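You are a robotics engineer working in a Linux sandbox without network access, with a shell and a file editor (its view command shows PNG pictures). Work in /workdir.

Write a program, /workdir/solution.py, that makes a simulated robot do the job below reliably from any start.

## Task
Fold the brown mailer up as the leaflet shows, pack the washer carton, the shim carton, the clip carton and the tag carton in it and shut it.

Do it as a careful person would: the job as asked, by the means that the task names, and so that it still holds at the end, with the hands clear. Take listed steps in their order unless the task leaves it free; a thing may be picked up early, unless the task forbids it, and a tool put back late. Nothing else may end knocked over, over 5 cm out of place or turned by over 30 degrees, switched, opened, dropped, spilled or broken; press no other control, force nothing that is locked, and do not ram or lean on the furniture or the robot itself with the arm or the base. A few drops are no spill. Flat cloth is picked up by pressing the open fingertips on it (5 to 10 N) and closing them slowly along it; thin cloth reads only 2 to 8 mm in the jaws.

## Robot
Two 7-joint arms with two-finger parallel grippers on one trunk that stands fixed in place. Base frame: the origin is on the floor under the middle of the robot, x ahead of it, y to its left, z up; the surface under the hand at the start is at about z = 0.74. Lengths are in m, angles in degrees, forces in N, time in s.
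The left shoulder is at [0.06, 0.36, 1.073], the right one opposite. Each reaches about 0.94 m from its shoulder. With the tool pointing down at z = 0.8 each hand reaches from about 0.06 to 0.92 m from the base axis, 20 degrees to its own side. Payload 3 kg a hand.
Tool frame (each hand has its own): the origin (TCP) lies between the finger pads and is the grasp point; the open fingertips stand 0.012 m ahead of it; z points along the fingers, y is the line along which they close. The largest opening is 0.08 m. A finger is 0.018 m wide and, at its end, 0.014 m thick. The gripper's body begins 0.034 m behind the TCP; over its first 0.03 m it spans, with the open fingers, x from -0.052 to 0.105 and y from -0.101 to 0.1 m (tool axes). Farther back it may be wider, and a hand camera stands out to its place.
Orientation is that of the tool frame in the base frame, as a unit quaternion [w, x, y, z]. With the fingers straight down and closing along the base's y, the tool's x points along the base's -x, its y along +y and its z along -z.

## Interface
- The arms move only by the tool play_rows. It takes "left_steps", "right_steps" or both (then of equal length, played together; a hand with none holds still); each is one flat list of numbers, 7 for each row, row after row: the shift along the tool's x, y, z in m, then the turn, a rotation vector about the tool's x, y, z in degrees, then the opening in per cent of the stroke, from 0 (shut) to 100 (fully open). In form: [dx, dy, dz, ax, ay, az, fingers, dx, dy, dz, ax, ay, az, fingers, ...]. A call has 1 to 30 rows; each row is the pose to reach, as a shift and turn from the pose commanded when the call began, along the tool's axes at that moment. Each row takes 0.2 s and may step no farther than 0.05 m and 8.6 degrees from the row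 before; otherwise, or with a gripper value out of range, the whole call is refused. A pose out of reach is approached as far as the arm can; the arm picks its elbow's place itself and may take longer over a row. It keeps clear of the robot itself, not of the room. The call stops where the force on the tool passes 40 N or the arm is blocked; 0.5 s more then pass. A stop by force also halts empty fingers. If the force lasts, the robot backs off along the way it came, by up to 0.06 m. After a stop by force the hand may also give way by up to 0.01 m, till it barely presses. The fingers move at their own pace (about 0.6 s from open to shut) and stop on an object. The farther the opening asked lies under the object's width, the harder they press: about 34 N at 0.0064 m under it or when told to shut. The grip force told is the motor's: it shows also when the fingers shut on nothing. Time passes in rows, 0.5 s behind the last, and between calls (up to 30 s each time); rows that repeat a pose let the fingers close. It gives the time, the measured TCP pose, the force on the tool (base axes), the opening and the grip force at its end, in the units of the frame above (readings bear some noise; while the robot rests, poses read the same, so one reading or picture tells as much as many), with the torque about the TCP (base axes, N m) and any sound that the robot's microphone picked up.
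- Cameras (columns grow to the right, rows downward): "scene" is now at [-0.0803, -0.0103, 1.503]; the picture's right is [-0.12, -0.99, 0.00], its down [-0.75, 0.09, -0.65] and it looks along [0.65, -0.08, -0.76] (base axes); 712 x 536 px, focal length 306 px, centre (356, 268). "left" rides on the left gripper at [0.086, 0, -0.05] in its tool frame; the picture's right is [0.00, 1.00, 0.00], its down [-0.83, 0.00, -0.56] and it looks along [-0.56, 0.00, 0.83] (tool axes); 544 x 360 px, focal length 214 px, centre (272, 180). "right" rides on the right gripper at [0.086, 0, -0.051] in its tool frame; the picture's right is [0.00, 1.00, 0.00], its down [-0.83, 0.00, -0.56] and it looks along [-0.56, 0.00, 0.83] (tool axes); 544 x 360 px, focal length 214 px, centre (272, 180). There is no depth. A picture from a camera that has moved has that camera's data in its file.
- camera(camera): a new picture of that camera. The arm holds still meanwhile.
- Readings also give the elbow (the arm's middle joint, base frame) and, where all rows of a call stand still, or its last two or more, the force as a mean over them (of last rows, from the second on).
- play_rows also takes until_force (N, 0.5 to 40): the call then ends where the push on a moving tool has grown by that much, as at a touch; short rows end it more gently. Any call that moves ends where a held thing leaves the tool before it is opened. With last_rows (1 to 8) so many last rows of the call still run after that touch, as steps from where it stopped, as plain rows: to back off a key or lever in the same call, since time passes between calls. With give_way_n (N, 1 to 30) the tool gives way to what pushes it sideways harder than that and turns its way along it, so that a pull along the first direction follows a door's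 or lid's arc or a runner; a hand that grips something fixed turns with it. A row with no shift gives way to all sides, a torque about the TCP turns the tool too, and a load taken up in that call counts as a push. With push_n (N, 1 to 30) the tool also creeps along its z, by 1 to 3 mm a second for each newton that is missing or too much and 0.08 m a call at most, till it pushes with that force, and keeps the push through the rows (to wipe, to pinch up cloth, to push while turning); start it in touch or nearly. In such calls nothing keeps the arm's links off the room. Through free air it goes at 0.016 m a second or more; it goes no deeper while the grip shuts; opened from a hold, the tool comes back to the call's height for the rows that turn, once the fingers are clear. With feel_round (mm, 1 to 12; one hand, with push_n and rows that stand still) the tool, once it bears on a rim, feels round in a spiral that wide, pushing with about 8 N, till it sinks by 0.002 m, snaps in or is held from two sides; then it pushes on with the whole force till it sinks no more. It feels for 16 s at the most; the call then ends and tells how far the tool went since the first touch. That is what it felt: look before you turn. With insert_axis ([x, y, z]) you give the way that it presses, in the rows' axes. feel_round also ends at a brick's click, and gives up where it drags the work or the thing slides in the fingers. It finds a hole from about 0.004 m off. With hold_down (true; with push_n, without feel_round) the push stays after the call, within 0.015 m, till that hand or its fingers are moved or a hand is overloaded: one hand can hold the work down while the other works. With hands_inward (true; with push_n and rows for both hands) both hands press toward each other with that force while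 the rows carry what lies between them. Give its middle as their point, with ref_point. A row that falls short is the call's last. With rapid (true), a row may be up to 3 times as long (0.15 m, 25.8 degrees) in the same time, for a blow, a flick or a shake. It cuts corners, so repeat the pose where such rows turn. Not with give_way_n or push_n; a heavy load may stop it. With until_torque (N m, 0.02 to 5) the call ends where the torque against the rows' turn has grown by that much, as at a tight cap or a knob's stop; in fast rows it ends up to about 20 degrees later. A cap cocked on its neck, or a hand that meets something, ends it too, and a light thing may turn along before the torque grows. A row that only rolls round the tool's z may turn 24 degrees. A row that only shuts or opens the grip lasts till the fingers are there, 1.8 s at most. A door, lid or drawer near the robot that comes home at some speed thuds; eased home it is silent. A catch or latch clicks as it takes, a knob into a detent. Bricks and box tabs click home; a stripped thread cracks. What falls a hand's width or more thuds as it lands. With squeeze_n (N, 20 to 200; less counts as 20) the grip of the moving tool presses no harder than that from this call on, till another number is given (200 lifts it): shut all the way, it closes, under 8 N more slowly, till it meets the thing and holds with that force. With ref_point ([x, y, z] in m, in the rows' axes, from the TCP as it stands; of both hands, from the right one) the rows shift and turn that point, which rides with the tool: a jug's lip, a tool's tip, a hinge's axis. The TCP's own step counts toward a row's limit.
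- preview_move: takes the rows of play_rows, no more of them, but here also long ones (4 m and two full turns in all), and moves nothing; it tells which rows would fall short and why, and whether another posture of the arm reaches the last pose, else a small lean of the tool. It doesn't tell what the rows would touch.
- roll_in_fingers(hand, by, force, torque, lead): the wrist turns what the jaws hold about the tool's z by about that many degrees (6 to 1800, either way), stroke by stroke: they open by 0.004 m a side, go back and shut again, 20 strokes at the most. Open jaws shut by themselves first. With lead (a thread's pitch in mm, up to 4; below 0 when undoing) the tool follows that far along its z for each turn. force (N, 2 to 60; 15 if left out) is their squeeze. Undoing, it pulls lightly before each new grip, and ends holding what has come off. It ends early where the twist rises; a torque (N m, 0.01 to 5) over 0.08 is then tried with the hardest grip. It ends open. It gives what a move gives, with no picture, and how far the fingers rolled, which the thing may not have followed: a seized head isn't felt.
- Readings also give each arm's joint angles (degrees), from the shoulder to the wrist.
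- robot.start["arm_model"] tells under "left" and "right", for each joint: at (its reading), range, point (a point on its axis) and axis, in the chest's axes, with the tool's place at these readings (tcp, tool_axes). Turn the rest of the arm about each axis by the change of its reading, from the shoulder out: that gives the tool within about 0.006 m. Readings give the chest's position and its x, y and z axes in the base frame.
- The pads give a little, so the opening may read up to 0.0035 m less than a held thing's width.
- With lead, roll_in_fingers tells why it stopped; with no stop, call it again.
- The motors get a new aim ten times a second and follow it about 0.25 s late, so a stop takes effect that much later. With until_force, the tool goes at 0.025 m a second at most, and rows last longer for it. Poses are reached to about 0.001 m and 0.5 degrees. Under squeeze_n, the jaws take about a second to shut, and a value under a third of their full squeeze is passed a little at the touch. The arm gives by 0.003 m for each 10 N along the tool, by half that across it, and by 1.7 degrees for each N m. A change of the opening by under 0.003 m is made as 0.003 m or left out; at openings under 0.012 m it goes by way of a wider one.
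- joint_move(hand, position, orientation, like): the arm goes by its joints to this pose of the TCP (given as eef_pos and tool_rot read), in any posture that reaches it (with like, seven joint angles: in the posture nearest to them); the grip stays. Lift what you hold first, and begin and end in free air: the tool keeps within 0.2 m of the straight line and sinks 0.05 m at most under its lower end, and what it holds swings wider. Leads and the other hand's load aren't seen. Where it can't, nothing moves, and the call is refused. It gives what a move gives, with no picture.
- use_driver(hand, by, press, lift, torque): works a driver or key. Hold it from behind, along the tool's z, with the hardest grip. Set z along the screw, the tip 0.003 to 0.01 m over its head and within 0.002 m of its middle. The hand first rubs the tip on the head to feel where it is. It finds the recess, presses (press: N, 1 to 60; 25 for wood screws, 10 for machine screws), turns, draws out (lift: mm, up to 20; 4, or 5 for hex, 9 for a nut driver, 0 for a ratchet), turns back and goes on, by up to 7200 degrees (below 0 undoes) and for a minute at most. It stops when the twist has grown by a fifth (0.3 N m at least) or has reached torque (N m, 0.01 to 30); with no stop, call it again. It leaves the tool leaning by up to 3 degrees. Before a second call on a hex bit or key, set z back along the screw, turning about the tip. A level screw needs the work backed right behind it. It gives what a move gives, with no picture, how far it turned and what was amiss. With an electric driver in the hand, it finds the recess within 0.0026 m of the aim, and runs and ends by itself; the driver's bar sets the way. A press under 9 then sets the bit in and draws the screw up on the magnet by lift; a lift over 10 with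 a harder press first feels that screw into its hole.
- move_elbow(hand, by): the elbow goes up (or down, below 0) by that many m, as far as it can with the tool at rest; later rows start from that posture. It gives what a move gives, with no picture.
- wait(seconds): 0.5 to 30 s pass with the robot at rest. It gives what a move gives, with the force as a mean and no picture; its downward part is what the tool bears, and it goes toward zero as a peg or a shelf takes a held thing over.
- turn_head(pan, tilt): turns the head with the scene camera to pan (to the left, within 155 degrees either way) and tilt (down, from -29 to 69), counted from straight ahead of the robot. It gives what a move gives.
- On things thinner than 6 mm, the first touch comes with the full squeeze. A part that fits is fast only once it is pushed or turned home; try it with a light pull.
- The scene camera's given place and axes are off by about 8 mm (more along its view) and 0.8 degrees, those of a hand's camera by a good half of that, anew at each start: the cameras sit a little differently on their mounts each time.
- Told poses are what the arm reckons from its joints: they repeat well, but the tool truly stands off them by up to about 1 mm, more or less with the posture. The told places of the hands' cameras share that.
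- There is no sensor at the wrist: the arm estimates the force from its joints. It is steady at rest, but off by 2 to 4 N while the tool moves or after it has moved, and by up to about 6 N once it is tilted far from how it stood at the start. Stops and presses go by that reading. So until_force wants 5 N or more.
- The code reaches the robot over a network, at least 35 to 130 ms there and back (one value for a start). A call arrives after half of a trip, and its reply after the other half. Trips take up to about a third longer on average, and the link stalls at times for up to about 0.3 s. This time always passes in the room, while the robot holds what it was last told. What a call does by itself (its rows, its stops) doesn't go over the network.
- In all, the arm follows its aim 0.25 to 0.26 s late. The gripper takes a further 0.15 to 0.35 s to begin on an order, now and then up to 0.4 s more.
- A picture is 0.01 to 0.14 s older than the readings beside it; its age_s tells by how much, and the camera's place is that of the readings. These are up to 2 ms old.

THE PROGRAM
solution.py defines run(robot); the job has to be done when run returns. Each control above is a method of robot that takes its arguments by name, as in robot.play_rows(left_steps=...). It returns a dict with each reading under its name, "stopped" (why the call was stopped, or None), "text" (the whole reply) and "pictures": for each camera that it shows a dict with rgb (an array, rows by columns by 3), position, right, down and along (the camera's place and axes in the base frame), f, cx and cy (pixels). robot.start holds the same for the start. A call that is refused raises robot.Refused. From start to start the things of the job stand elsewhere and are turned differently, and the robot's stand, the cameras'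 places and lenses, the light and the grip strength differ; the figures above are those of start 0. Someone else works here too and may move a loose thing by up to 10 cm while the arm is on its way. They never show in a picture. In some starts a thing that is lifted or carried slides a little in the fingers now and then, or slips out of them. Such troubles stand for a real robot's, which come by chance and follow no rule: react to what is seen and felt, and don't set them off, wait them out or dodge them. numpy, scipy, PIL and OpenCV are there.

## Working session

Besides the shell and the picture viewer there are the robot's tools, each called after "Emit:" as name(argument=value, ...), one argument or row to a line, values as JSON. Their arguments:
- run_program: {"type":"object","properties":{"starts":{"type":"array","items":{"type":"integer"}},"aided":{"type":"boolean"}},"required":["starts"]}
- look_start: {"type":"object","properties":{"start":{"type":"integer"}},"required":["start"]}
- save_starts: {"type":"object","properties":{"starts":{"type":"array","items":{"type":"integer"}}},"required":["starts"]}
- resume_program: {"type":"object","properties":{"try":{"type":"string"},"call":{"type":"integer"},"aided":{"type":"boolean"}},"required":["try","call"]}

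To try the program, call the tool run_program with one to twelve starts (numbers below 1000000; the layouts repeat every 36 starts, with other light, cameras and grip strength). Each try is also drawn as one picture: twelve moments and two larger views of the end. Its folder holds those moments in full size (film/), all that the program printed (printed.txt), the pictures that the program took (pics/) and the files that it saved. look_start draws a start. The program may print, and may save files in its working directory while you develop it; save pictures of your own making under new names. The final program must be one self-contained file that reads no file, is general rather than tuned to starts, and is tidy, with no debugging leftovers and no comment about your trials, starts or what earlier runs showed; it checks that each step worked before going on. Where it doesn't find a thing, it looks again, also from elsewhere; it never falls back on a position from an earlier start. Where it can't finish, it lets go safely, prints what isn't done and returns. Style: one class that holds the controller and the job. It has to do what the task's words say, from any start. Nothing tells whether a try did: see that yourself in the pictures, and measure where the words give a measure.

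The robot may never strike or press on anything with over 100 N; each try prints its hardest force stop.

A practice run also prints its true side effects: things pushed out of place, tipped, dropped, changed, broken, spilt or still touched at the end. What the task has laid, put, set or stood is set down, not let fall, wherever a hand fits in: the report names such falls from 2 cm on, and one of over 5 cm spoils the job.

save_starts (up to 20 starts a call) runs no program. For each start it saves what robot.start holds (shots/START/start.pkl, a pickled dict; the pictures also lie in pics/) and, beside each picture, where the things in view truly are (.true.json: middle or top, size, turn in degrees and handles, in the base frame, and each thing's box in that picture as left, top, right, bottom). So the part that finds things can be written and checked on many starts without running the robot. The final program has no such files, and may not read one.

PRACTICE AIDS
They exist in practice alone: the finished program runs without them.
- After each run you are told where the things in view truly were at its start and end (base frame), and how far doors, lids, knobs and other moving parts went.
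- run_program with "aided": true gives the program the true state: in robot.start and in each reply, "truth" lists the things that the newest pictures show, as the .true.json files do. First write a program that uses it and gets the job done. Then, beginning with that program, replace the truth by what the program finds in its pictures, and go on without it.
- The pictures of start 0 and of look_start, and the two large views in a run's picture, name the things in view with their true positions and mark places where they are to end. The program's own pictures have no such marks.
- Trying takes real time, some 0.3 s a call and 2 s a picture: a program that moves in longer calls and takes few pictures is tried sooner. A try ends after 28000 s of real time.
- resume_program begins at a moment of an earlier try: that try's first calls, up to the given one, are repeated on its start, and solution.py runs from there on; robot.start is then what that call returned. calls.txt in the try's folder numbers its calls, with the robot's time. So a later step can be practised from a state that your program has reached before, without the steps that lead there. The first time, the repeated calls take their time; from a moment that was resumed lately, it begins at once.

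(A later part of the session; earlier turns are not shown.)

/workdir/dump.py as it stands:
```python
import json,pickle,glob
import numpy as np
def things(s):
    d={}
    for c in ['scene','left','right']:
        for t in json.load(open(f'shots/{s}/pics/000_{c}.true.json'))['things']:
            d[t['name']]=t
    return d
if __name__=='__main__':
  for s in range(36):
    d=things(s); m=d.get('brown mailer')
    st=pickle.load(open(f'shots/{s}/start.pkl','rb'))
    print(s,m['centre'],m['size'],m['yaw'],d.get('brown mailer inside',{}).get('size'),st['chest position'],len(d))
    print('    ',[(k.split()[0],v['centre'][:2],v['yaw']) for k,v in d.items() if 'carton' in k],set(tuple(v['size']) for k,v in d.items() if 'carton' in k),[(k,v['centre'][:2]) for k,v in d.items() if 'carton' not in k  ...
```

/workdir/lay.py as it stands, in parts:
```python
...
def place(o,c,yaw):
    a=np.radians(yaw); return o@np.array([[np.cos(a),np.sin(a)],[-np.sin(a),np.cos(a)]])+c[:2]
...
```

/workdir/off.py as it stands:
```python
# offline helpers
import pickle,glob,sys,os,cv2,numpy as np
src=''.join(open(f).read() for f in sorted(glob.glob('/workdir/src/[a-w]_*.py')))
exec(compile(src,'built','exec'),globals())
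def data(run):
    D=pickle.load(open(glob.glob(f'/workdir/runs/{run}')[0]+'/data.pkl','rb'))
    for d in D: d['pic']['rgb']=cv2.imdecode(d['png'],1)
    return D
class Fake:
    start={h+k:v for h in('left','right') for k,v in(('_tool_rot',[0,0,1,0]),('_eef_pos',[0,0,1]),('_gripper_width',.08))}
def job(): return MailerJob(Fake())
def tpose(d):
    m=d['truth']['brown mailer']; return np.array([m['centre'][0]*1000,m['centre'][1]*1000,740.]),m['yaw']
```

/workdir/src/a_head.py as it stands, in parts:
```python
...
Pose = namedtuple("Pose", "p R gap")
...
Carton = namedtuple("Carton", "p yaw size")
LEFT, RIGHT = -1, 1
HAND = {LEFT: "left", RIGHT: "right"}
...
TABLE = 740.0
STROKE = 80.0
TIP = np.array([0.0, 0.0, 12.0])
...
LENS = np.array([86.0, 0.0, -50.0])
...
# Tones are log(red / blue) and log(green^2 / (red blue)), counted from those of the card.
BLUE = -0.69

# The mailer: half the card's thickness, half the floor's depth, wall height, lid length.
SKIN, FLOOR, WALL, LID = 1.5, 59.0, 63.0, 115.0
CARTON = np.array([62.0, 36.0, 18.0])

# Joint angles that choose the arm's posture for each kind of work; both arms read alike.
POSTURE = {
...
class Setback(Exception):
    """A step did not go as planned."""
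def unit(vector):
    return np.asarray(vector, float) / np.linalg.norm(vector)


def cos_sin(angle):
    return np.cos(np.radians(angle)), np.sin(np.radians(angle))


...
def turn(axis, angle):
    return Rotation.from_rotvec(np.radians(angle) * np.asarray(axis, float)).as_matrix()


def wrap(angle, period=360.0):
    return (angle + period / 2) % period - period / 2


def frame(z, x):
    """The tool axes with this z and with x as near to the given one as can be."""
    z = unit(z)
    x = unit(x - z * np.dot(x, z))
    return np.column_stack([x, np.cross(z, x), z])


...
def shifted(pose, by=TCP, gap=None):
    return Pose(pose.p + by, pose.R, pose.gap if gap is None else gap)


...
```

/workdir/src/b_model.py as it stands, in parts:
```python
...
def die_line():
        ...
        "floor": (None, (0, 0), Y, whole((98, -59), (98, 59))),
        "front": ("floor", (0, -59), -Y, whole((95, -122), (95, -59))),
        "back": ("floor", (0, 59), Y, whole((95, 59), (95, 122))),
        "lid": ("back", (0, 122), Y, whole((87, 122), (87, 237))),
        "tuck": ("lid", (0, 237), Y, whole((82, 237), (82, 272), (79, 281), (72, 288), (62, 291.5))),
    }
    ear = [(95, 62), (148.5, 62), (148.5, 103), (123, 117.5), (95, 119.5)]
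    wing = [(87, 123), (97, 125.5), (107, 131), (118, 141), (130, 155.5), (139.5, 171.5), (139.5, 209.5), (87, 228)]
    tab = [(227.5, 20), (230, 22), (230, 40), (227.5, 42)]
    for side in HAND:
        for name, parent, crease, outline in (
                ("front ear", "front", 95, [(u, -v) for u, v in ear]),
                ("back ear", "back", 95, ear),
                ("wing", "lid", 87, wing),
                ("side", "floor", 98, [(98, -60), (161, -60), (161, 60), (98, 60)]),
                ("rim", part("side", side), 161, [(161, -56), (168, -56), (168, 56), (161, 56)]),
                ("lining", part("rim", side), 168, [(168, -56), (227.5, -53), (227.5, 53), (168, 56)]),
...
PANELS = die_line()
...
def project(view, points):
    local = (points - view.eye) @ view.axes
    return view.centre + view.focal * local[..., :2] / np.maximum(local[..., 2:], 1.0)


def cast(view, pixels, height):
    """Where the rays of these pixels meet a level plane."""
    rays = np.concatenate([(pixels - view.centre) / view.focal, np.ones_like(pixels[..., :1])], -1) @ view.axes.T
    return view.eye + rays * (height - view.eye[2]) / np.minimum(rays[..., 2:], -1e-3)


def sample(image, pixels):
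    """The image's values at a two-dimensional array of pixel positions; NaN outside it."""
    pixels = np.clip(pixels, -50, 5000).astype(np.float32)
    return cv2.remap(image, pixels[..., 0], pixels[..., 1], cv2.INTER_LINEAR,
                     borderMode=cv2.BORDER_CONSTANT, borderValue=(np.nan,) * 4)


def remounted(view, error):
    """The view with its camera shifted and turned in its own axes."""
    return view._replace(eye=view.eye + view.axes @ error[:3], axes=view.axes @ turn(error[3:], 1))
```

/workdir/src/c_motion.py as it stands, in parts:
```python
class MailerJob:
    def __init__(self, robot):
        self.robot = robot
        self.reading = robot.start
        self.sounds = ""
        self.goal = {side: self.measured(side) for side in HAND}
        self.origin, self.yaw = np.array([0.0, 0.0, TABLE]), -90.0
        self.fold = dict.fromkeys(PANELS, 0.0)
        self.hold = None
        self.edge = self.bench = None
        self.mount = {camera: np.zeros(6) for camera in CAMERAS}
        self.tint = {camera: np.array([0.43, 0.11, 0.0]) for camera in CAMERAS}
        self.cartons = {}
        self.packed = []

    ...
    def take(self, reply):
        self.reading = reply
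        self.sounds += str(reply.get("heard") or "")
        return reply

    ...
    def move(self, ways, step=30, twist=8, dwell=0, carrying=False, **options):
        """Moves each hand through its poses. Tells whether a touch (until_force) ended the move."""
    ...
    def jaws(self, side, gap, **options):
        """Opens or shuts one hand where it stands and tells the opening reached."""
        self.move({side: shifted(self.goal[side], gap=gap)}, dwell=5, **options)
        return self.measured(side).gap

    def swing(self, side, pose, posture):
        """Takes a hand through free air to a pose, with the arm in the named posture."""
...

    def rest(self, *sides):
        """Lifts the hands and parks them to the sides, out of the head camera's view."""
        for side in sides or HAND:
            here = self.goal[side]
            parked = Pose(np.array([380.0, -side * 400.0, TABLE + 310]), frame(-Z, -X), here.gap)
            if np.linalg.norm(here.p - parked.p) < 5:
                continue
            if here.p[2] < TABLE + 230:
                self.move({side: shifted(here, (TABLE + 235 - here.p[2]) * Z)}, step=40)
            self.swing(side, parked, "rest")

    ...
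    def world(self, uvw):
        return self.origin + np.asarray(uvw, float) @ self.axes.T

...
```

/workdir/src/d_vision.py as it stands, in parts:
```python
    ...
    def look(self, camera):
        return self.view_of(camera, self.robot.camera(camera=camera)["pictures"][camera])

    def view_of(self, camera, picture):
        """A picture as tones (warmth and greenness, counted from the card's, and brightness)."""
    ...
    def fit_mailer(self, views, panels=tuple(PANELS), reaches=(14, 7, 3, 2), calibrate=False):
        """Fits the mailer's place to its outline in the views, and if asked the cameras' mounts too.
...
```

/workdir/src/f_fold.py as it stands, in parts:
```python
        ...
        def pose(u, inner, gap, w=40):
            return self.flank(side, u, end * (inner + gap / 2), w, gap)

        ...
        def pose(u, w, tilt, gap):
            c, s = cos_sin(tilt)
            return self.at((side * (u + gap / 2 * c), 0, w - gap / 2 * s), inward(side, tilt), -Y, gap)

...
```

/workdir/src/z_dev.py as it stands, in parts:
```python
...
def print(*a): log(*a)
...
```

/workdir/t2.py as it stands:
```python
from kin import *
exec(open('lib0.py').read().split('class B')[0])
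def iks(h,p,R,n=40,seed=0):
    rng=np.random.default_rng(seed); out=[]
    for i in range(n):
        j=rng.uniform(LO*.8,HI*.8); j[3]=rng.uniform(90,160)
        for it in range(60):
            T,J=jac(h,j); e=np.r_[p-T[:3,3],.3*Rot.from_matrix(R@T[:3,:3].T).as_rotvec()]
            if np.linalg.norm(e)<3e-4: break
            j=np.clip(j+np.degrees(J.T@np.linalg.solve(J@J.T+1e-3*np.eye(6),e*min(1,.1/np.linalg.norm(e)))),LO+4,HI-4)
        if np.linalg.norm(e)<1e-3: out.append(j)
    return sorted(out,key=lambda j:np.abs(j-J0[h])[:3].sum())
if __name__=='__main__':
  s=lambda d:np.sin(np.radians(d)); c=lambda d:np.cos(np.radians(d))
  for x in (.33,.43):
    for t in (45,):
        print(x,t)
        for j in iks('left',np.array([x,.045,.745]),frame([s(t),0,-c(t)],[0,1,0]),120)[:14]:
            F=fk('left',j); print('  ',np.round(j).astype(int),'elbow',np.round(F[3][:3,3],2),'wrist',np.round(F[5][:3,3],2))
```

View /workdir/m1.png

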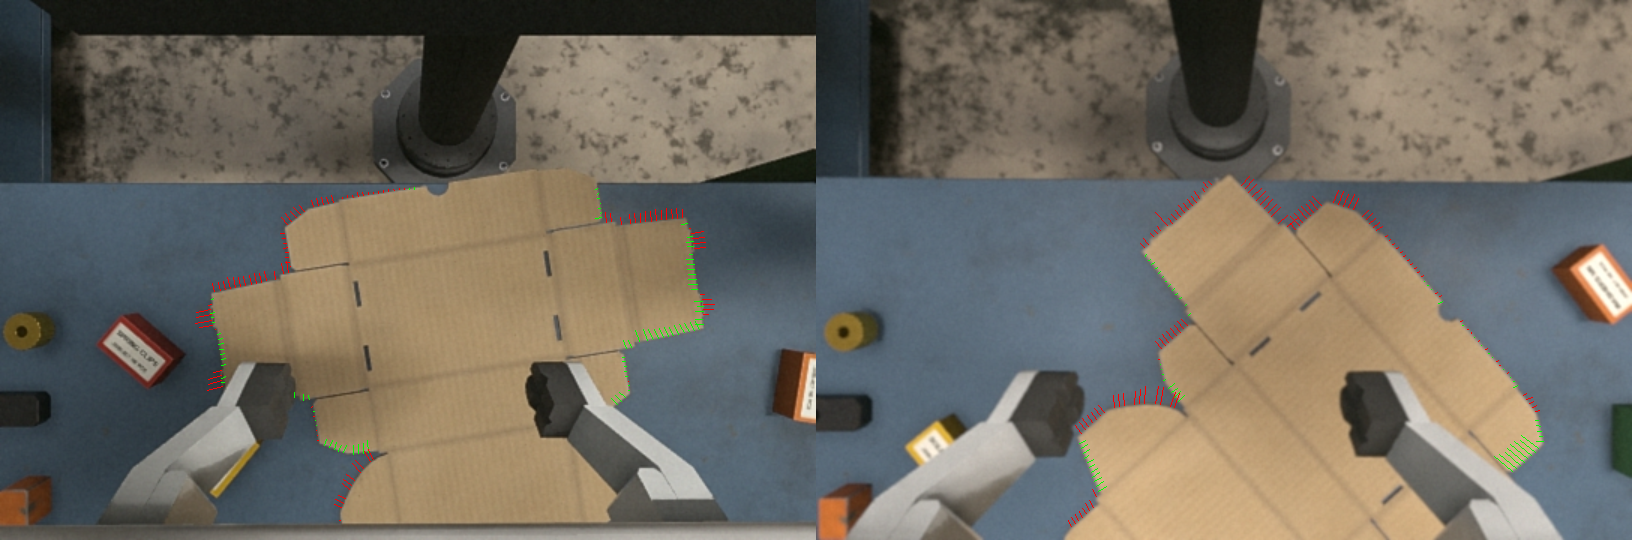

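```bash
cd /workdir && sed -i 's/tab = \[(227.5, 20), (230, 22), (230, 40), (227.5, 42)\]/tab = [(227.5, 19), (231, 22), (231, 39), (227.5, 42)]/' src/b_model.py && cat >> src/b_model.py <<'E'

def cuboid(carton):
    """The eight corners of a carton; its place is the middle of its underside."""
    signs = np.array([(a, b, c) for a in (-0.5, 0.5) for b in (-0.5, 0.5) for c in (0, 1)])
    return carton.p + (signs * carton.size) @ turn(Z, carton.yaw).T


def painted(shapes, margin=0.0):
    """The cells of the table's map that these convex shapes cover, widened by a margin."""
    covered = np.zeros(MAP.shape[:2], np.uint8)
    for shape in shapes:
        cells = (np.asarray(shape)[:, 1::-1] - MAP[0, 0, 1::-1]) / CELL
        cv2.fillConvexPoly(covered, cv2.convexHull(np.round(8 * cells).astype(np.int32)), 1, shift=3)
    return cv2.distanceTransform(1 - covered, cv2.DIST_L2, 5) <= margin / CELL


def widened(cells, ahead, aside):
    kernel = np.ones((2 * int(ahead / CELL) + 1, 2 * int(aside / CELL) + 1), np.uint8)
    return cv2.dilate(cells.astype(np.uint8), kernel) > 0


def flat_blank(origin, yaw):
    return [origin + panel.corners @ turn(Z, yaw).T for panel in PANELS.values()]

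E
python3 - <<'E'
p='/workdir/src/a_head.py'; s=open(p).read()
s=s.replace('''BLUE = -0.69
''','''BLUE = -0.69
HUES = {"washer": (0.56, -0.06), "shim": (-0.46, 0.66), "clip": (0.42, -0.68), "tag": (0.76, 0.65)}

# The table's map: rows run ahead, columns to the left.
CELL = 4.0
MAP = np.stack(np.meshgrid(np.arange(200, 1040, CELL), np.arange(-760, 760, CELL), [TABLE], indexing="ij"), -1)[:, :, 0]
''').replace("CARTON = np.array([62.0, 36.0, 18.0])","STANCES = np.array([[62.0, 36.0, 18.0], [62.0, 18.0, 36.0]])")
open(p,'w').write(s)
p='/workdir/src/c_motion.py'; s=open(p).read()
s=s.replace("        self.edge = self.bench = None\n","        self.edge = self.bench = self.free = None\n")
open(p,'w').write(s)
E
cat > src/e_survey.py <<'E'
    # ------------------------------------------------------------------ surveying the table

    def peek(self, side, eye, z, x, posture):
        """Takes a hand's camera to a place and looks."""
        R = frame(z, x)
        self.swing(side, Pose(np.asarray(eye) - R @ LENS, R, self.goal[side].gap), posture)
        return self.look(HAND[side])

    def match_blank(self, view):
        """Slides and turns the blank's outline over the table's map and keeps the best place."""
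        warmth, green, _ = sample(view.tones, project(view, MAP)).transpose(2, 0, 1)
        warmth += BLUE - np.nanpercentile(warmth[(np.abs(MAP[..., 0] - 620) < 160) & (np.abs(MAP[..., 1]) < 400)], 20)
        card = (np.abs(warmth) < 0.25) & (np.abs(green) < 0.3)
        votes = card.astype(np.float32) - (np.abs(warmth - BLUE) < 0.2)
        row, column, span, best = len(MAP) // 2, len(MAP[0]) // 2, int(330 / CELL), 0.0
        for yaw in range(-180, 180, 4):
            shapes = flat_blank(MAP[row, column], yaw)
            pattern = 3.0 * painted(shapes) - 2.0 * painted(shapes, 24)
            pattern = pattern[row - span:row + span + 1, column - span:column + span + 1].astype(np.float32)
            scores = cv2.filter2D(votes, -1, pattern, borderType=cv2.BORDER_CONSTANT) / np.abs(pattern).sum()
            if scores.max() > best:
                best, self.yaw = scores.max(), float(yaw)
                self.origin = MAP[np.unravel_index(scores.argmax(), scores.shape)].copy()
        return best > 0.6

    def balance(self, view):
        """Takes the colour of the blank's floor as this camera's zero."""
        spots = self.world([[(u, v, 3) for u in range(-70, 71, 10)] for v in range(-40, 181, 10)])
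        tint = np.nanmedian(sample(view.tones, project(view, spots)), axis=(0, 1)) * [1, 1, 0]
        self.tint[view.camera] = self.tint[view.camera] + np.nan_to_num(tint)
        return view._replace(tones=view.tones - np.nan_to_num(tint).astype(np.float32))

    def blue_cells(self, view, spots=MAP):
        tones = sample(cv2.GaussianBlur(view.tones, (0, 0), 0.7), project(view, spots))
        return (np.abs(tones[..., 0] - BLUE) < 0.2) & (np.abs(tones[..., 1] + 0.07) < 0.2)

    def front_edge(self, view, near, span):
        """How far ahead of the robot the blue table top begins."""
        xs, ys = np.arange(near - span, near + span, 0.5), self.origin[1] + np.arange(-300, 300, 4.0)
        share = self.blue_cells(view, np.stack(np.meshgrid(xs, ys, [TABLE], indexing="ij"), -1)[:, :, 0]).mean(axis=1)
        at = int(np.argmax(share[24:] - share[:-24]))
        return float(np.interp((share[at] + share[at + 24]) / 2, np.maximum.accumulate(share[at:at + 25]),
                               xs[at:at + 25]))

    def survey(self):
        """Finds the blank, the table's edge and the cartons, and calibrates the cameras on the blank."""
        self.rest()
        self.move({side: shifted(self.goal[side], gap=STROKE) for side in HAND}, dwell=3)
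        for pan, tilt in ((0, 52), (20, 48), (-20, 48), (0, 40)):
            self.take(self.robot.turn_head(pan=pan, tilt=tilt))
            scene = self.look("scene")
            if self.match_blank(scene):
                break
        else:
            raise Setback("the flat mailer is not to be seen")
        views = [self.balance(scene)]
        middle, edge = self.world((0, 85, 0)), self.front_edge(views[0], 420, 140) + 20
        for side in HAND:
            views.append(self.balance(self.peek(side, middle + (-210, -side * 40, 290), -Z, -X, "down")))
            views.append(self.peek(side, middle + (-30, -side * 220, 290), -Z, -side * Y, "across"))
            views.append(self.peek(side, (edge + 80, middle[1] - side * 60, TABLE + 300), -0.56 * X - 0.83 * Z, -X, "down"))
            self.rest(side)
        before = dict(self.mount)
        if min(self.fit_mailer(views, calibrate=True)) < 60:
            self.mount = before
            raise Setback("the views of the flat mailer disagree")
        views = [remounted(view, self.mount[view.camera] - before[view.camera]) for view in views]
        self.edge = np.mean([self.front_edge(view, edge, 50) for view in views[3::3]])
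        self.map_table(views)

    def map_table(self, views):
        """Notes where the cartons are, which part of the table is free, and where to work."""
        for name in HUES:
            self.free = MAP[..., 0] > self.edge
            found = max((self.spot_carton(name, view) for view in views[1:]), key=lambda pair: pair[0])
            if found[0] < 0.8:
                self.search_carton(name)
            else:
                self.cartons[name] = found[1]
        shadows = [cast(views[0], project(views[0], cuboid(carton)), TABLE) for carton in self.cartons.values()]
        free = self.blue_cells(views[0]) | painted(flat_blank(self.origin, self.yaw) + shadows, 14)
        self.free = ~widened(~widened(free, 4, 4), 4, 4) & (MAP[..., 0] > self.edge + 4)

        def crowding(y):
            needed = painted([[(self.edge + 12, y - 390), (self.edge + 12, y + 250),
                               (self.edge + 275, y - 390), (self.edge + 275, y + 250)]])
            return np.sum(needed & ~self.free) + abs(y) / 8

        self.bench = min(range(-150, 151, 5), key=crowding)

    def spot_carton(self, name, view, floor=TABLE):
        """The best match for the named carton in a view, as a share of overlap and the carton's pose."""
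        own = (np.linalg.norm(view.tones[..., :2] - HUES[name], axis=2) < 0.3).astype(np.uint8)
        white = (np.linalg.norm(view.tones[..., :2] - (-0.35, -0.08), axis=2) < 0.2).astype(np.uint8)
        count, labels = cv2.connectedComponents(cv2.dilate(own, np.ones((5, 5), np.uint8)))
        best = 0.0, None
        for label in np.flatnonzero(np.bincount(labels[own > 0], minlength=count) > 40):
            pixels = np.argwhere((labels == label) & (own > 0))[:, ::-1].astype(np.float32)
            hull = cv2.convexHull(np.concatenate([pixels + nudge for nudge in np.float32([(0.8, 0), (0, 0.8), (-0.8, 0), (0, -0.8)])]))
            middle = cast(view, hull[:, 0].astype(float), floor + 9)
            (x, y), sizes, angle = cv2.minAreaRect(middle[:, :2].astype(np.float32))
            if not (50 < max(sizes) < 130 and min(sizes) > 16 and self.edge < x < self.edge + 470 and abs(y) < 650):
                continue
            inside = cv2.fillConvexPoly(np.zeros_like(own), np.round(hull).astype(np.int32), 1) > 0
            labelled = white[inside].mean() > 0.12
            known = self.cartons.get(name)
            if not labelled and (known is None or np.hypot(x - known.p[0], y - known.p[1]) > 150):
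                continue
            for size in STANCES[:1] if labelled and known is None else STANCES:
                def mismatch(values):
                    corners = project(view, cuboid(Carton(np.array([*values[:2], floor]), values[2], size)))
                    model = cv2.convexHull(corners.astype(np.float32))
                    shared = cv2.intersectConvexConvex(hull, model)[0]
                    return -shared / (cv2.contourArea(hull) + cv2.contourArea(model) - shared)

                start = min(((x, y, angle + extra) for extra in range(0, 180, 30)), key=mismatch)
                fit = minimize(mismatch, start, method="Nelder-Mead", options={
                    "initial_simplex": start + np.vstack([np.zeros(3), np.diag([4, 4, 10])]), "xatol": 0.1})
                score = -fit.fun - 0.1 * (not labelled)
                if score > best[0]:
                    best = score, Carton(np.array([*fit.x[:2], floor]), fit.x[2], size)
        return best

    def search_carton(self, name):
        """Looks over the table from one place after another till the carton is found."""
        known = self.cartons.get(name)
        places = [(self.edge + ahead, aside) for ahead in (120, 300) for aside in (260, -260, 80, -80, 420, -420)]
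        if known is not None:
            places.sort(key=lambda place: np.hypot(*(known.p[:2] - place)))
            places.insert(0, known.p[:2])
        for x, y in places:
            side = LEFT if y > 0 else RIGHT
            self.rest(-side)
            self.lift_clear(side)
            score, carton = self.spot_carton(name, self.peek(side, (x - 130, y, TABLE + 330), -Z, -X, "down"))
            if score > 0.75:
                self.cartons[name] = carton
                return
        raise Setback(f"the {name} carton is not to be seen")

E
python3 - <<'E'
p='/workdir/src/c_motion.py'; s=open(p).read()
s=s.replace('''    def rest(self, *sides):''','''    def lift_clear(self, side):
        here = self.goal[side]
        if here.p[2] < TABLE + 230:
            self.move({side: shifted(here, (TABLE + 235 - here.p[2]) * Z)}, step=40)

    def rest(self, *sides):''').replace('''            if here.p[2] < TABLE + 230:
                self.move({side: shifted(here, (TABLE + 235 - here.p[2]) * Z)}, step=40)
            self.swing(side, parked''','''            self.lift_clear(side)
            self.swing(side, parked''')
open(p,'w').write(s)
E
python3 - <<'E'
from off import *
import time
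ims=[]
for run in ('050_start1','050_start12'):
  D=data(run); j=job(); o,y=tpose(D[0]); it=iter(D[1:7]); t=time.time()
  j.rest=j.move=j.take=lambda *a,**k:None; j.robot.turn_head=lambda **k:None
  j.look=lambda c:j.view_of('scene',D[0]['pic'])
  def peek(*a): d=next(it); return j.view_of(d['cam'],d['pic'])
  j.peek=peek
  j.match_blank(j.look(0)); print(j.origin-o,j.yaw-y,time.time()-t,j.front_edge(j.balance(j.look(0)),420,140))
  j.survey(); print(np.round(j.origin-o,1),j.yaw-y,j.edge,j.bench,D[0]['truth']['knurled nut']['centre'],time.time()-t,j.tint)
  for n,c in j.cartons.items():
    T=D[0]['truth'][n+' carton']; print(n,np.round(c.p[:2]-np.array(T['centre'][:2])*1000,1),round(wrap(c.yaw-T['yaw'],180),1),c.size,[round(j.spot_carton(n,j.view_of(d['cam'],d['pic']))[0],2) for d in D[:11]])
  ims.append((j.free*200+painted(flat_blank(j.origin,j.yaw))*55).astype(np.uint8)[::-1,::-1])
cv2.imwrite('m1.png',cv2.resize(np.hstack(ims),None,fx=2,fy=2,interpolation=0))
E
```

```text
[1. 0. 0.] 1.0 0.5038623809814453 329.625
[0.9 0.6 0. ] 0.03755964535000089 350.6425814751286 0 [0.488, -0.465, 0.749] 1.645564317703247 {'scene': array([0.41080624, 0.09533207, 0.        ]), 'left': array([0.42349736, 0.14299047, 0.        ]), 'right': array([0.44035576, 0.12689104, 0.        ])}
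washer [-0.5 -4.2] -2.7 [62. 36. 18.] [np.float64(0.54), np.float64(0.9), 0.0, np.float64(0.93), np.float64(0.71), np.float64(0.29), np.float64(0.6), np.float64(0.93), 0.0, np.float64(0.95), 0.0]
shim [-1.8 -1.6] 0.1 [62. 36. 18.] [np.float64(0.57), np.float64(0.83), np.float64(0.97), 0.0, 0.0, 0.0, 0.0, np.float64(0.48), 0.0, 0.0, np.float64(0.85)]
clip [0.6 2.6] -2.8 [62. 36. 18.] [np.float64(0.54), np.float64(0.92), np.float64(0.65), np.float64(0.51), np.float64(0.93), 0.0, np.float64(0.92), 0.0, np.float64(0.93), 0.0, np.float64(0.93)]
tag [-0.8  1.9] -3.1 [62. 36. 18.] [np.float64(0.5), np.float64(0.88), np.float64(0.54), np.float64(0.9), np.float64(0.85), np.float64(0.61), 0.0, 0.0, np.float64(0.19), 0.0, np.float64(0.68)]
[ 8. -6.  0.] 2.0 0.46618032455444336 387.80555555555554Traceback (most recent call last):
  File "<stdin>", line 11, in <module>
  File "built", line 519, in survey
  File "built", line 527, in map_table
  File "built", line 585, in search_carton
  File "<stdin>", line 8, in peek
StopIteration
```

View /workdir/m1.png

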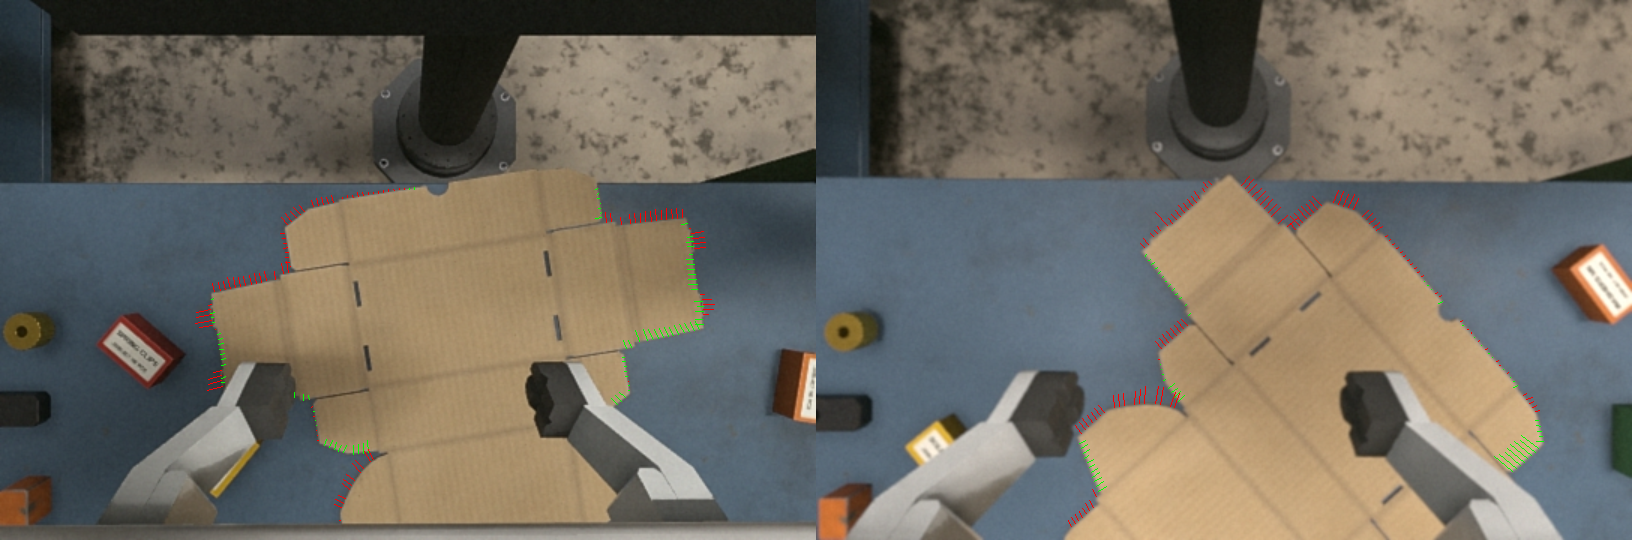

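```bash
cd /workdir && cat > t9.py <<'E'
from off import *
import time
ims=[]
for run in ('050_start1','050_start12'):
  D=data(run); j=job(); o,y=tpose(D[0]); it=iter(D[1:7]); t=time.time()
  j.rest=j.move=j.take=lambda *a,**k:None; j.robot.turn_head=lambda **k:None
  j.look=lambda c:j.view_of('scene',D[0]['pic'])
  def peek(*a): d=next(it); return j.view_of(d['cam'],d['pic'])
  j.peek=peek; j.search_carton=lambda n:print('search',n)
  j.survey(); print(np.round(j.origin-o,1),j.yaw-y,j.edge,j.bench,D[0]['truth']['knurled nut']['centre'])
  for n in HUES:
    T=D[0]['truth'][n+' carton']; o=[]
    for d in D[1:11]:
        s,c=j.spot_carton(n,j.view_of(d['cam'],d['pic']))
        if c: o.append(f"{d['cam'][0]}{d['tag']}:{s:.2f}{np.round(c.p[:2]-np.array(T['centre'][:2])*1000).astype(int).tolist()}{wrap(c.yaw-T['yaw'],180):.0f}{'' if c.size[2]<20 else 'S'}".replace(' ',''))
    print(n,T['centre'],*o)
  ims.append((j.free*200+painted(flat_blank(j.origin,j.yaw))*55).astype(np.uint8)[::-1,::-1])
cv2.imwrite('m1.png',cv2.resize(np.hstack(ims),None,fx=2,fy=2,interpolation=0))
E
python3 t9.py
```

```text
[0.9 0.6 0. ] 0.03756192946659098 350.6425814751286 0 [0.488, -0.465, 0.749]
washer [0.541, 0.259, 0.749] lA:0.90[3,-2]2 lC:0.93[0,-4]-3 rA:0.71[1,-3]-5 rB:0.29[-2,-4]4 rC:0.60[-5,-20]-3 lcage:0.93[2,-3]-0 lslid:0.95[2,-3]2
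shim [0.729, 0.132, 0.749] lA:0.83[0,0]-1 lB:0.97[-2,-2]0 lcage:0.48[14,12]-22 rslid:0.85[-5,-5]0
clip [0.507, -0.363, 0.749] lA:0.92[1,3]-1 lB:0.65[0,6]8 lC:0.51[-2,21]-32 rA:0.93[1,3]-3 rC:0.92[-1,4]1 rcage:0.93[0,3]2 rslid:0.93[0,3]0
tag [0.604, -0.283, 0.749] lA:0.88[2,0]-2 lB:0.54[-3,12]53 lC:0.90[-1,2]-3 rA:0.85[2,0]-0 rB:0.61[0,7]-0S rcage:0.19[1,-17]23S rslid:0.68[0,1]4
search clip
[-0.5 -1.5  0. ] -0.2018227461572053 399.2208266879319 100 [0.538, -0.315, 0.749]
washer [0.493, 0.353, 0.749] lA:0.64[-2,-20]-12S lC:0.51[0,-21]-7S rA:0.48[5,-9]21 rB:0.35[3,-6]-20 rC:0.80[-1,-4]5 lslid:0.94[-5,5]-12
shim [0.636, 0.397, 0.749] lA:0.95[1,-3]-0 lC:0.86[-3,-6]-2 rA:0.76[2,-3]1 rB:0.28[-2,-5]-1 rC:0.18[-12,-37]-19 lcage:0.67[9,-11]41 lslid:0.93[-2,-3]1
clip [0.782, -0.192, 0.749] lA:0.77[-2,2]-4 lB:0.65[-4,2]5 rA:0.52[-10,6]43 rslid:0.70[-2,2]-6
tag [0.65, -0.228, 0.749] lA:0.87[-1,1]-4 lB:0.53[-2,6]-27 lC:0.69[-4,6]-7 rA:0.23[2,2]4 rcage:0.15[-105,-111]64S rslid:0.69[1,2]0
```

View /workdir/m1.png

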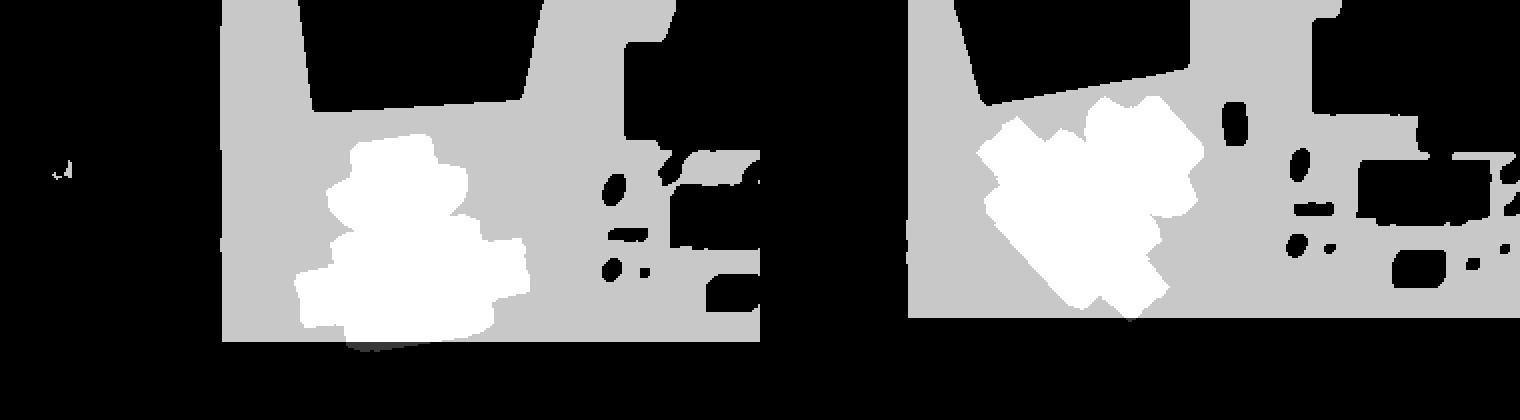

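```bash
cd /workdir && python3 - <<'E'
from dump import *
from off import *
def rect(t): 
    return cuboid(Carton(np.array([t['centre'][0]*1000,t['centre'][1]*1000,740]),t['yaw'],np.array(t['size'])*1000))
mins=[]
for s in range(36):
    d=things(s); m=d['brown mailer']; o=np.array([m['centre'][0]*1000,m['centre'][1]*1000,740.]); row=[]
    B=painted(flat_blank(o,m['yaw']))
    for n in HUES:
        t=d.get(n+' carton')
        if not t: row.append(None); continue
        oth=painted([rect(v) for k,v in d.items() if 'mailer' not in k and k!=n+' carton' and 'size' in v]); me=painted([rect(t)])
        row.append((int(cv2.distanceTransform((~oth).astype(np.uint8),2,5)[me].min()*4),int(cv2.distanceTransform((~B).astype(np.uint8),2,5)[me].min()*4)))
    n=d.get('knurled nut'); print(s,o[:2].astype(int).tolist(),m['yaw'],n and [round(n['centre'][0]*1000-138),round(n['centre'][1]*1000)],row,[int(d[k+' carton']['centre'][0]*1000) for k in HUES if k+' carton' in d])
E
sed -n 1,40p t5.py; grep -n "^def" kin.py t2.py
```

```text
0 [487, -100] -85.0 [350, -465] [(123, 60), (123, 65), (47, 88), (47, 48)] [525, 692, 646, 691]
1 [471, -68] -81.0 [350, -465] [(163, 84), (163, 43), (52, 35), (70, 8)] [541, 729, 507, 604]
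2 [578, -107] -112.0 None [(28, 163), (28, 84), (80, 40), (80, 38)] [460, 552, 528, 659]
3 [481, -72] -106.0 None [(183, 16), (183, 60), (186, 60), (186, 51)] [428, 676, 451, 694]
4 [527, 123] -104.0 [400, -315] [(45, 24), (45, 74), (40, 81), (63, 55)] [690, 800, 532, 620]
5 [513, 38] -110.0 [350, -415] [(53, 83), (53, 12), (30, 52), (30, 91)] [429, 552, 512, 604]
6 [538, 83] -93.0 [400, -315] [(24, 84), (24, 81), (65, 80), (84, 40)] [574, 660, 629, 704]
7 [518, -25] -111.0 None [(25, 72), (25, 59), (268, 43), (268, 31)] [465, 555, 397, 708]
8 [537, 53] -68.0 [400, -315] [(116, 44), (116, 52), (42, 33), (36, 31)] [687, 503, 443, 530]
9 [565, -26] -96.0 [450, -415] [(31, 67), (31, 55), (113, 76), (24, 72)] [585, 672, 752, 586]
10 [598, 19] -128.0 None [(56, 44), (56, 87), (94, 37), (94, 103)] [669, 548, 732, 586]
11 [465, 3] -100.0 [350, -415] [(72, 40), (72, 50), (87, 104), (67, 47)] [451, 577, 627, 417]
12 [600, 134] -138.0 [400, -315] [(79, 90), (79, 68), (70, 49), (70, 84)] [493, 636, 782, 650]
13 [533, -37] -78.0 [350, -415] [(126, 68), (126, 46), (135, 42), (48, 51)] [523, 706, 406, 653]
14 [547, -51] -100.0 None [(130, 69), (130, 56), (53, 24), (53, 23)] [508, 696, 552, 441]
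15 [469, -12] -88.0 [350, -415] [(81, 67), (81, 38), (32, 49), (32, 47)] [535, 631, 517, 422]
16 [655, -77] -151.0 [450, -465] [(166, 73), (166, 84), (86, 80), (24, 33)] [874, 648, 510, 656]
17 [555, -46] -110.0 None [(66, 116), (66, 11), (183, 37), (73, 26)] [809, 684, 456, 706]
18 [508, -20] -128.0 None [(196, 114), (196, 53), (91, 56), (91, 48)] [421, 672, 662, 509]
19 [512, -21] -74.0 [350, -365] [(74, 47), (74, 108), (90, 22), (90, 36)] [397, 501, 638, 749]
20 [592, 135] -94.0 [400, -315] [(33, 4), (33, 53), (74, 76), (128, 44)] [625, 724, 568, 724]
21 [560, -156] -89.0 [400, -515] [(90, 96), (90, 79), (128, 31), (229, 20)] [611, 459, 423, 765]
22 [476, -1] -99.0 [350, -415] [(53, 133), (53, 32), (99, 26), (113, 87)] [725, 632, 534, 721]
23 [600, 75] -39.0 [450, -315] [(192, 72), (192, 28), (45, 68), (45, 63)] [534, 784, 507, 605]
24 [584, 23] -96.0 None [(209, 88), (209, 59), (197, 12), (127, 56)] [776, 516, 459, 723]
25 [572, -23] -81.0 [450, -415] [(132, 43), (132, 72), (108, 45), (25, 103)] [752, 579, 708, 514]
26 [504, 69] -55.0 [350, -365] [(75, 61), (75, 4), (123, 115), (60, 130)] [517, 650, 745, 476]
27 [479, 5] -97.0 None [(169, 17), (169, 38), (124, 56), (124, 114)] [428, 640, 438, 613]
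28 [528, -17] -87.0 [400, -415] [(174, 51), (174, 51), (60, 24), (139, 52)] [741, 512, 502, 697]
29 [493, -96] -89.0 [350, -465] [(39, 43), (39, 100), (17, 31), (17, 96)] [396, 454, 659, 672]
30 [569, 63] -67.0 None [(212, 20), (212, 11), (188, 79), (188, 129)] [489, 750, 516, 770]
31 [507, -14] -67.0 None [(28, 113), (28, 76), (123, 26), (49, 47)] [590, 677, 755, 670]
32 [552, -60] -122.0 [400, -415] [(17, 109), (17, 60), (40, 36), (146, 35)] [678, 707, 521, 720]
33 [562, -6] -94.0 [400, -465] [(65, 4), (65, 44), (126, 31), (211, 48)] [673, 801, 484, 739]
34 [569, -68] -81.0 [450, -465] [(125, 61), (125, 84), (40, 59), (40, 32)] [598, 776, 495, 480]
35 [512, -67] -91.0 [350, -415] [(152, 120), (152, 136), (50, 25), (25, 83)] [430, 653, 427, 661]
from t2 import *
def cs(a): return np.cos(np.radians(a)),np.sin(np.radians(a))
def ev(a): return np.array([0,*cs(a)])
U=np.array([1.,0,0]); M=rot([0,0,1],-90); o=np.array([.444,0,.74])
def lidp(lam,u,d,x=0): return np.array([u,59,64.5])+d*ev(lam)+x*ev(lam+90)
def show(tag,h,uvw,z,x):
    R=M@frame(z,x); p=o+M@np.array(uvw)/1000-R[:,2]*.012
    print(tag,[np.round(j).astype(int).tolist() for j in iks(h,p,R,40)[:3]])
if __name__=='__main__':
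  show('dh','left',(-101,20,64),[.64,0,-.77],-U)
  show('push','right',(0,130,150),[0,0,-1],U)
  show('push','right',(0,-30,66),[0,0,-1],U)
kin.py:5:def toq(h,j):
kin.py:8:def fk(h,j):
kin.py:19:def jac(h,j):
kin.py:22:def ik(h,p,R,j=None,n=200):
t2.py:3:def iks(h,p,R,n=40,seed=0):
```

```bash
cd /workdir && cat > src/g_pack.py <<'E'
    # ------------------------------------------------------------------ cartons

    def nearer_hand(self, name):
        return min(HAND, key=lambda side: span(side, self.cartons[name].p))

    def cluttered(self, name):
        """The cells that something other than this carton and the flat blank stands on."""
        return ~self.free | painted([cuboid(carton) for other, carton in self.cartons.items() if other != name])

    def carton_pose(self, carton, grip, height, gap):
        """The hand over a carton, its fingertips at this height above the table."""
        along = turn(Z, carton.yaw + grip.heading) @ X
        c, s = cos_sin(grip.tilt)
        R = frame(-c * Z - s * along, along)
        return Pose(carton.p + grip.offset * along + height * Z - R @ TIP, R, gap)

    def grips(self, name, side, across, offsets):
        """The ways to take a carton with its long (0) or short (1) measure between the jaws."""
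        carton = self.cartons[name]
        home = unit((SHOULDER * (1, -side, 0) - carton.p) * (1, 1, 0))
        heading = min((90 * (1 - across) + extra for extra in (0, 180)),
                      key=lambda angle: abs(wrap(carton.yaw + angle - 180)))
        facing = turn(Z, carton.yaw + heading) @ X @ home
        lack = max(0.0, span(side, carton.p) - REACH)
        tilt = min(lack / 3.3 / max(facing, 0.1), 90) if lack else 0.0
        return [Grip(heading, offset, tilt, carton.size[across]) for offset in offsets]

    def grip_risk(self, name, grip):
        """How much the fingers, and less so the hand's body, would stand over other things."""
        pose, clutter = self.carton_pose(self.cartons[name], grip, 0, 0), self.cluttered(name)

        def under(length, width):
            corners = [pose.p + pose.R @ (a * length, b * width, 0) for a in (-1, 1) for b in (-1, 1)]
            return np.sum(painted([corners]) & clutter)

        return (10 * under(12, grip.width / 2 + 23) + under(14, grip.width / 2 + 30) + under(30, 105) / 10
                + abs(grip.offset) / 5 + (grip.width > 40) + grip.tilt / 5 + 30 * max(0, grip.tilt - 28))

    def awkward(self, name):
        """Whether a carton lies too far off or too close to other things to be taken for packing."""
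        carton = self.cartons[name]
        return (span(self.nearer_hand(name), carton.p) > REACH
                or np.sum(painted([cuboid(carton)], 24) & self.cluttered(name)) > 3)

    def parking_place(self, name, barred, unwanted):
        """The nearest free place outside the barred cells and, if it can be, outside the unwanted."""
        carton, side = self.cartons[name], self.nearer_hand(name)
        cost = np.linalg.norm(MAP - carton.p, axis=2) + 1000 * widened(unwanted, 32, 20)
        cost += 2000 * widened(self.cluttered(name), 60, 48) + 30 * np.maximum(span(side, MAP) - REACH + 8, 0)
        cost[widened(barred | self.cluttered(name), 36, 24) | (side * (self.bench - MAP[..., 1]) < 0)] = np.inf
        return MAP[np.unravel_index(cost.argmin(), cost.shape)].copy()

    def travel(self, side, pose):
        """Takes an empty hand, fingers down, over everything to a pose."""
        here = self.goal[side]
        self.lift_clear(side)
        self.swing(side, shifted(pose, max(0, TABLE + 235 - pose.p[2]) * Z), "down")
        self.move({side: pose}, step=40)

    def pick_up(self, name, choose, depth):
        """Takes a carton from a close look and lifts it over its neighbours. Tells hand and grip."""
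        for _ in range(6):
            side, carton = self.nearer_hand(name), self.cartons[name]
            grip = choose(side)
            gap = min(STROKE, grip.width + 13)
            self.rest(-side)
            self.travel(side, self.carton_pose(carton, grip, carton.size[2] + 65, gap))
            score, seen = self.spot_carton(name, self.look(HAND[side]))
            if score < 0.75:
                self.search_carton(name)
                continue
            seen = self.cartons[name] = seen._replace(yaw=carton.yaw + wrap(seen.yaw - carton.yaw, 180))
            if np.linalg.norm(seen.p - carton.p) > 12 or abs(seen.yaw - carton.yaw) > 15 or seen.size[2] != carton.size[2]:
                return None
            self.move({side: self.carton_pose(seen, grip, seen.size[2] + 8, gap)})
            if not self.move({side: self.carton_pose(seen, grip, seen.size[2] - depth, gap)}, step=5, until_force=8):
                held = self.jaws(side, 0, squeeze_n=20)
                if abs(held - grip.width) < 4.5:
                    return side, grip
                self.jaws(side, gap)
            self.move({side: shifted(self.goal[side], 60 * Z)})
        raise Setback(f"the {name} carton cannot be taken")

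E
python3 - <<'E'
from dump import *
import numpy as np
r=[]
for s in range(36):
    d=things(s)
    for n in ('washer','shim','clip','tag'):
        t=d.get(n+' carton'); p=np.array(t['centre'][:2])*1000
        r.append((round(min(np.hypot(*(p-[60,y])) for y in (360,-360))),s,n,p.tolist(),t['yaw']))
for x in sorted(r)[-14:]: print(x)
print(sorted(r)[:3]); print([x for x in r if (x[3][1]>0)!=(x[2] in('washer','shim'))])
from t2 import *
for tilt in (0,15,25):
  for x in range(780,960,10):
    c,s=np.cos(np.radians(tilt)),np.sin(np.radians(tilt))
    z=np.array([s,0,-c]); xx=np.array([-c,0,-s]); R=np.column_stack([xx,np.cross(z,xx),z])
    J=iks('left',np.array([x/1000,.36,.76]),R,6)
    if not J: print(tilt,x-70,last); break
    last=np.round(J[0]).tolist()
E
```

```text
(707, 1, 'shim', [729.0, 132.0], 34.0)
(707, 25, 'washer', [752.0, 216.0], 18.0)
(715, 19, 'tag', [749.0, -170.0], 164.0)
(716, 30, 'tag', [770.0, -266.0], -141.0)
(719, 20, 'tag', [724.0, -83.0], -172.0)
(720, 24, 'washer', [776.0, 284.0], -120.0)
(724, 23, 'shim', [784.0, 385.0], -105.0)
(730, 34, 'shim', [776.0, 220.0], 72.0)
(734, 31, 'clip', [755.0, -124.0], -135.0)
(741, 12, 'clip', [782.0, -192.0], -172.0)
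(743, 4, 'shim', [800.0, 296.0], 166.0)
(760, 17, 'washer', [809.0, 234.0], 55.0)
(761, 33, 'shim', [801.0, 185.0], 9.0)
(835, 16, 'washer', [874.0, 176.0], 67.0)
[(341, 7, 'clip', [397.0, -309.0], -82.0), (348, 19, 'washer', [397.0, 273.0], 117.0), (361, 11, 'tag', [417.0, -308.0], -77.0)]
[]
0 800 [-1.0, 84.0, 4.0, 27.0, -5.0, 69.0, 1.0]
15 840 [-1.0, 79.0, 3.0, 41.0, -4.0, 46.0, 1.0]
25 860 [-0.0, 79.0, 1.0, 44.0, -1.0, 32.0, 1.0]
```

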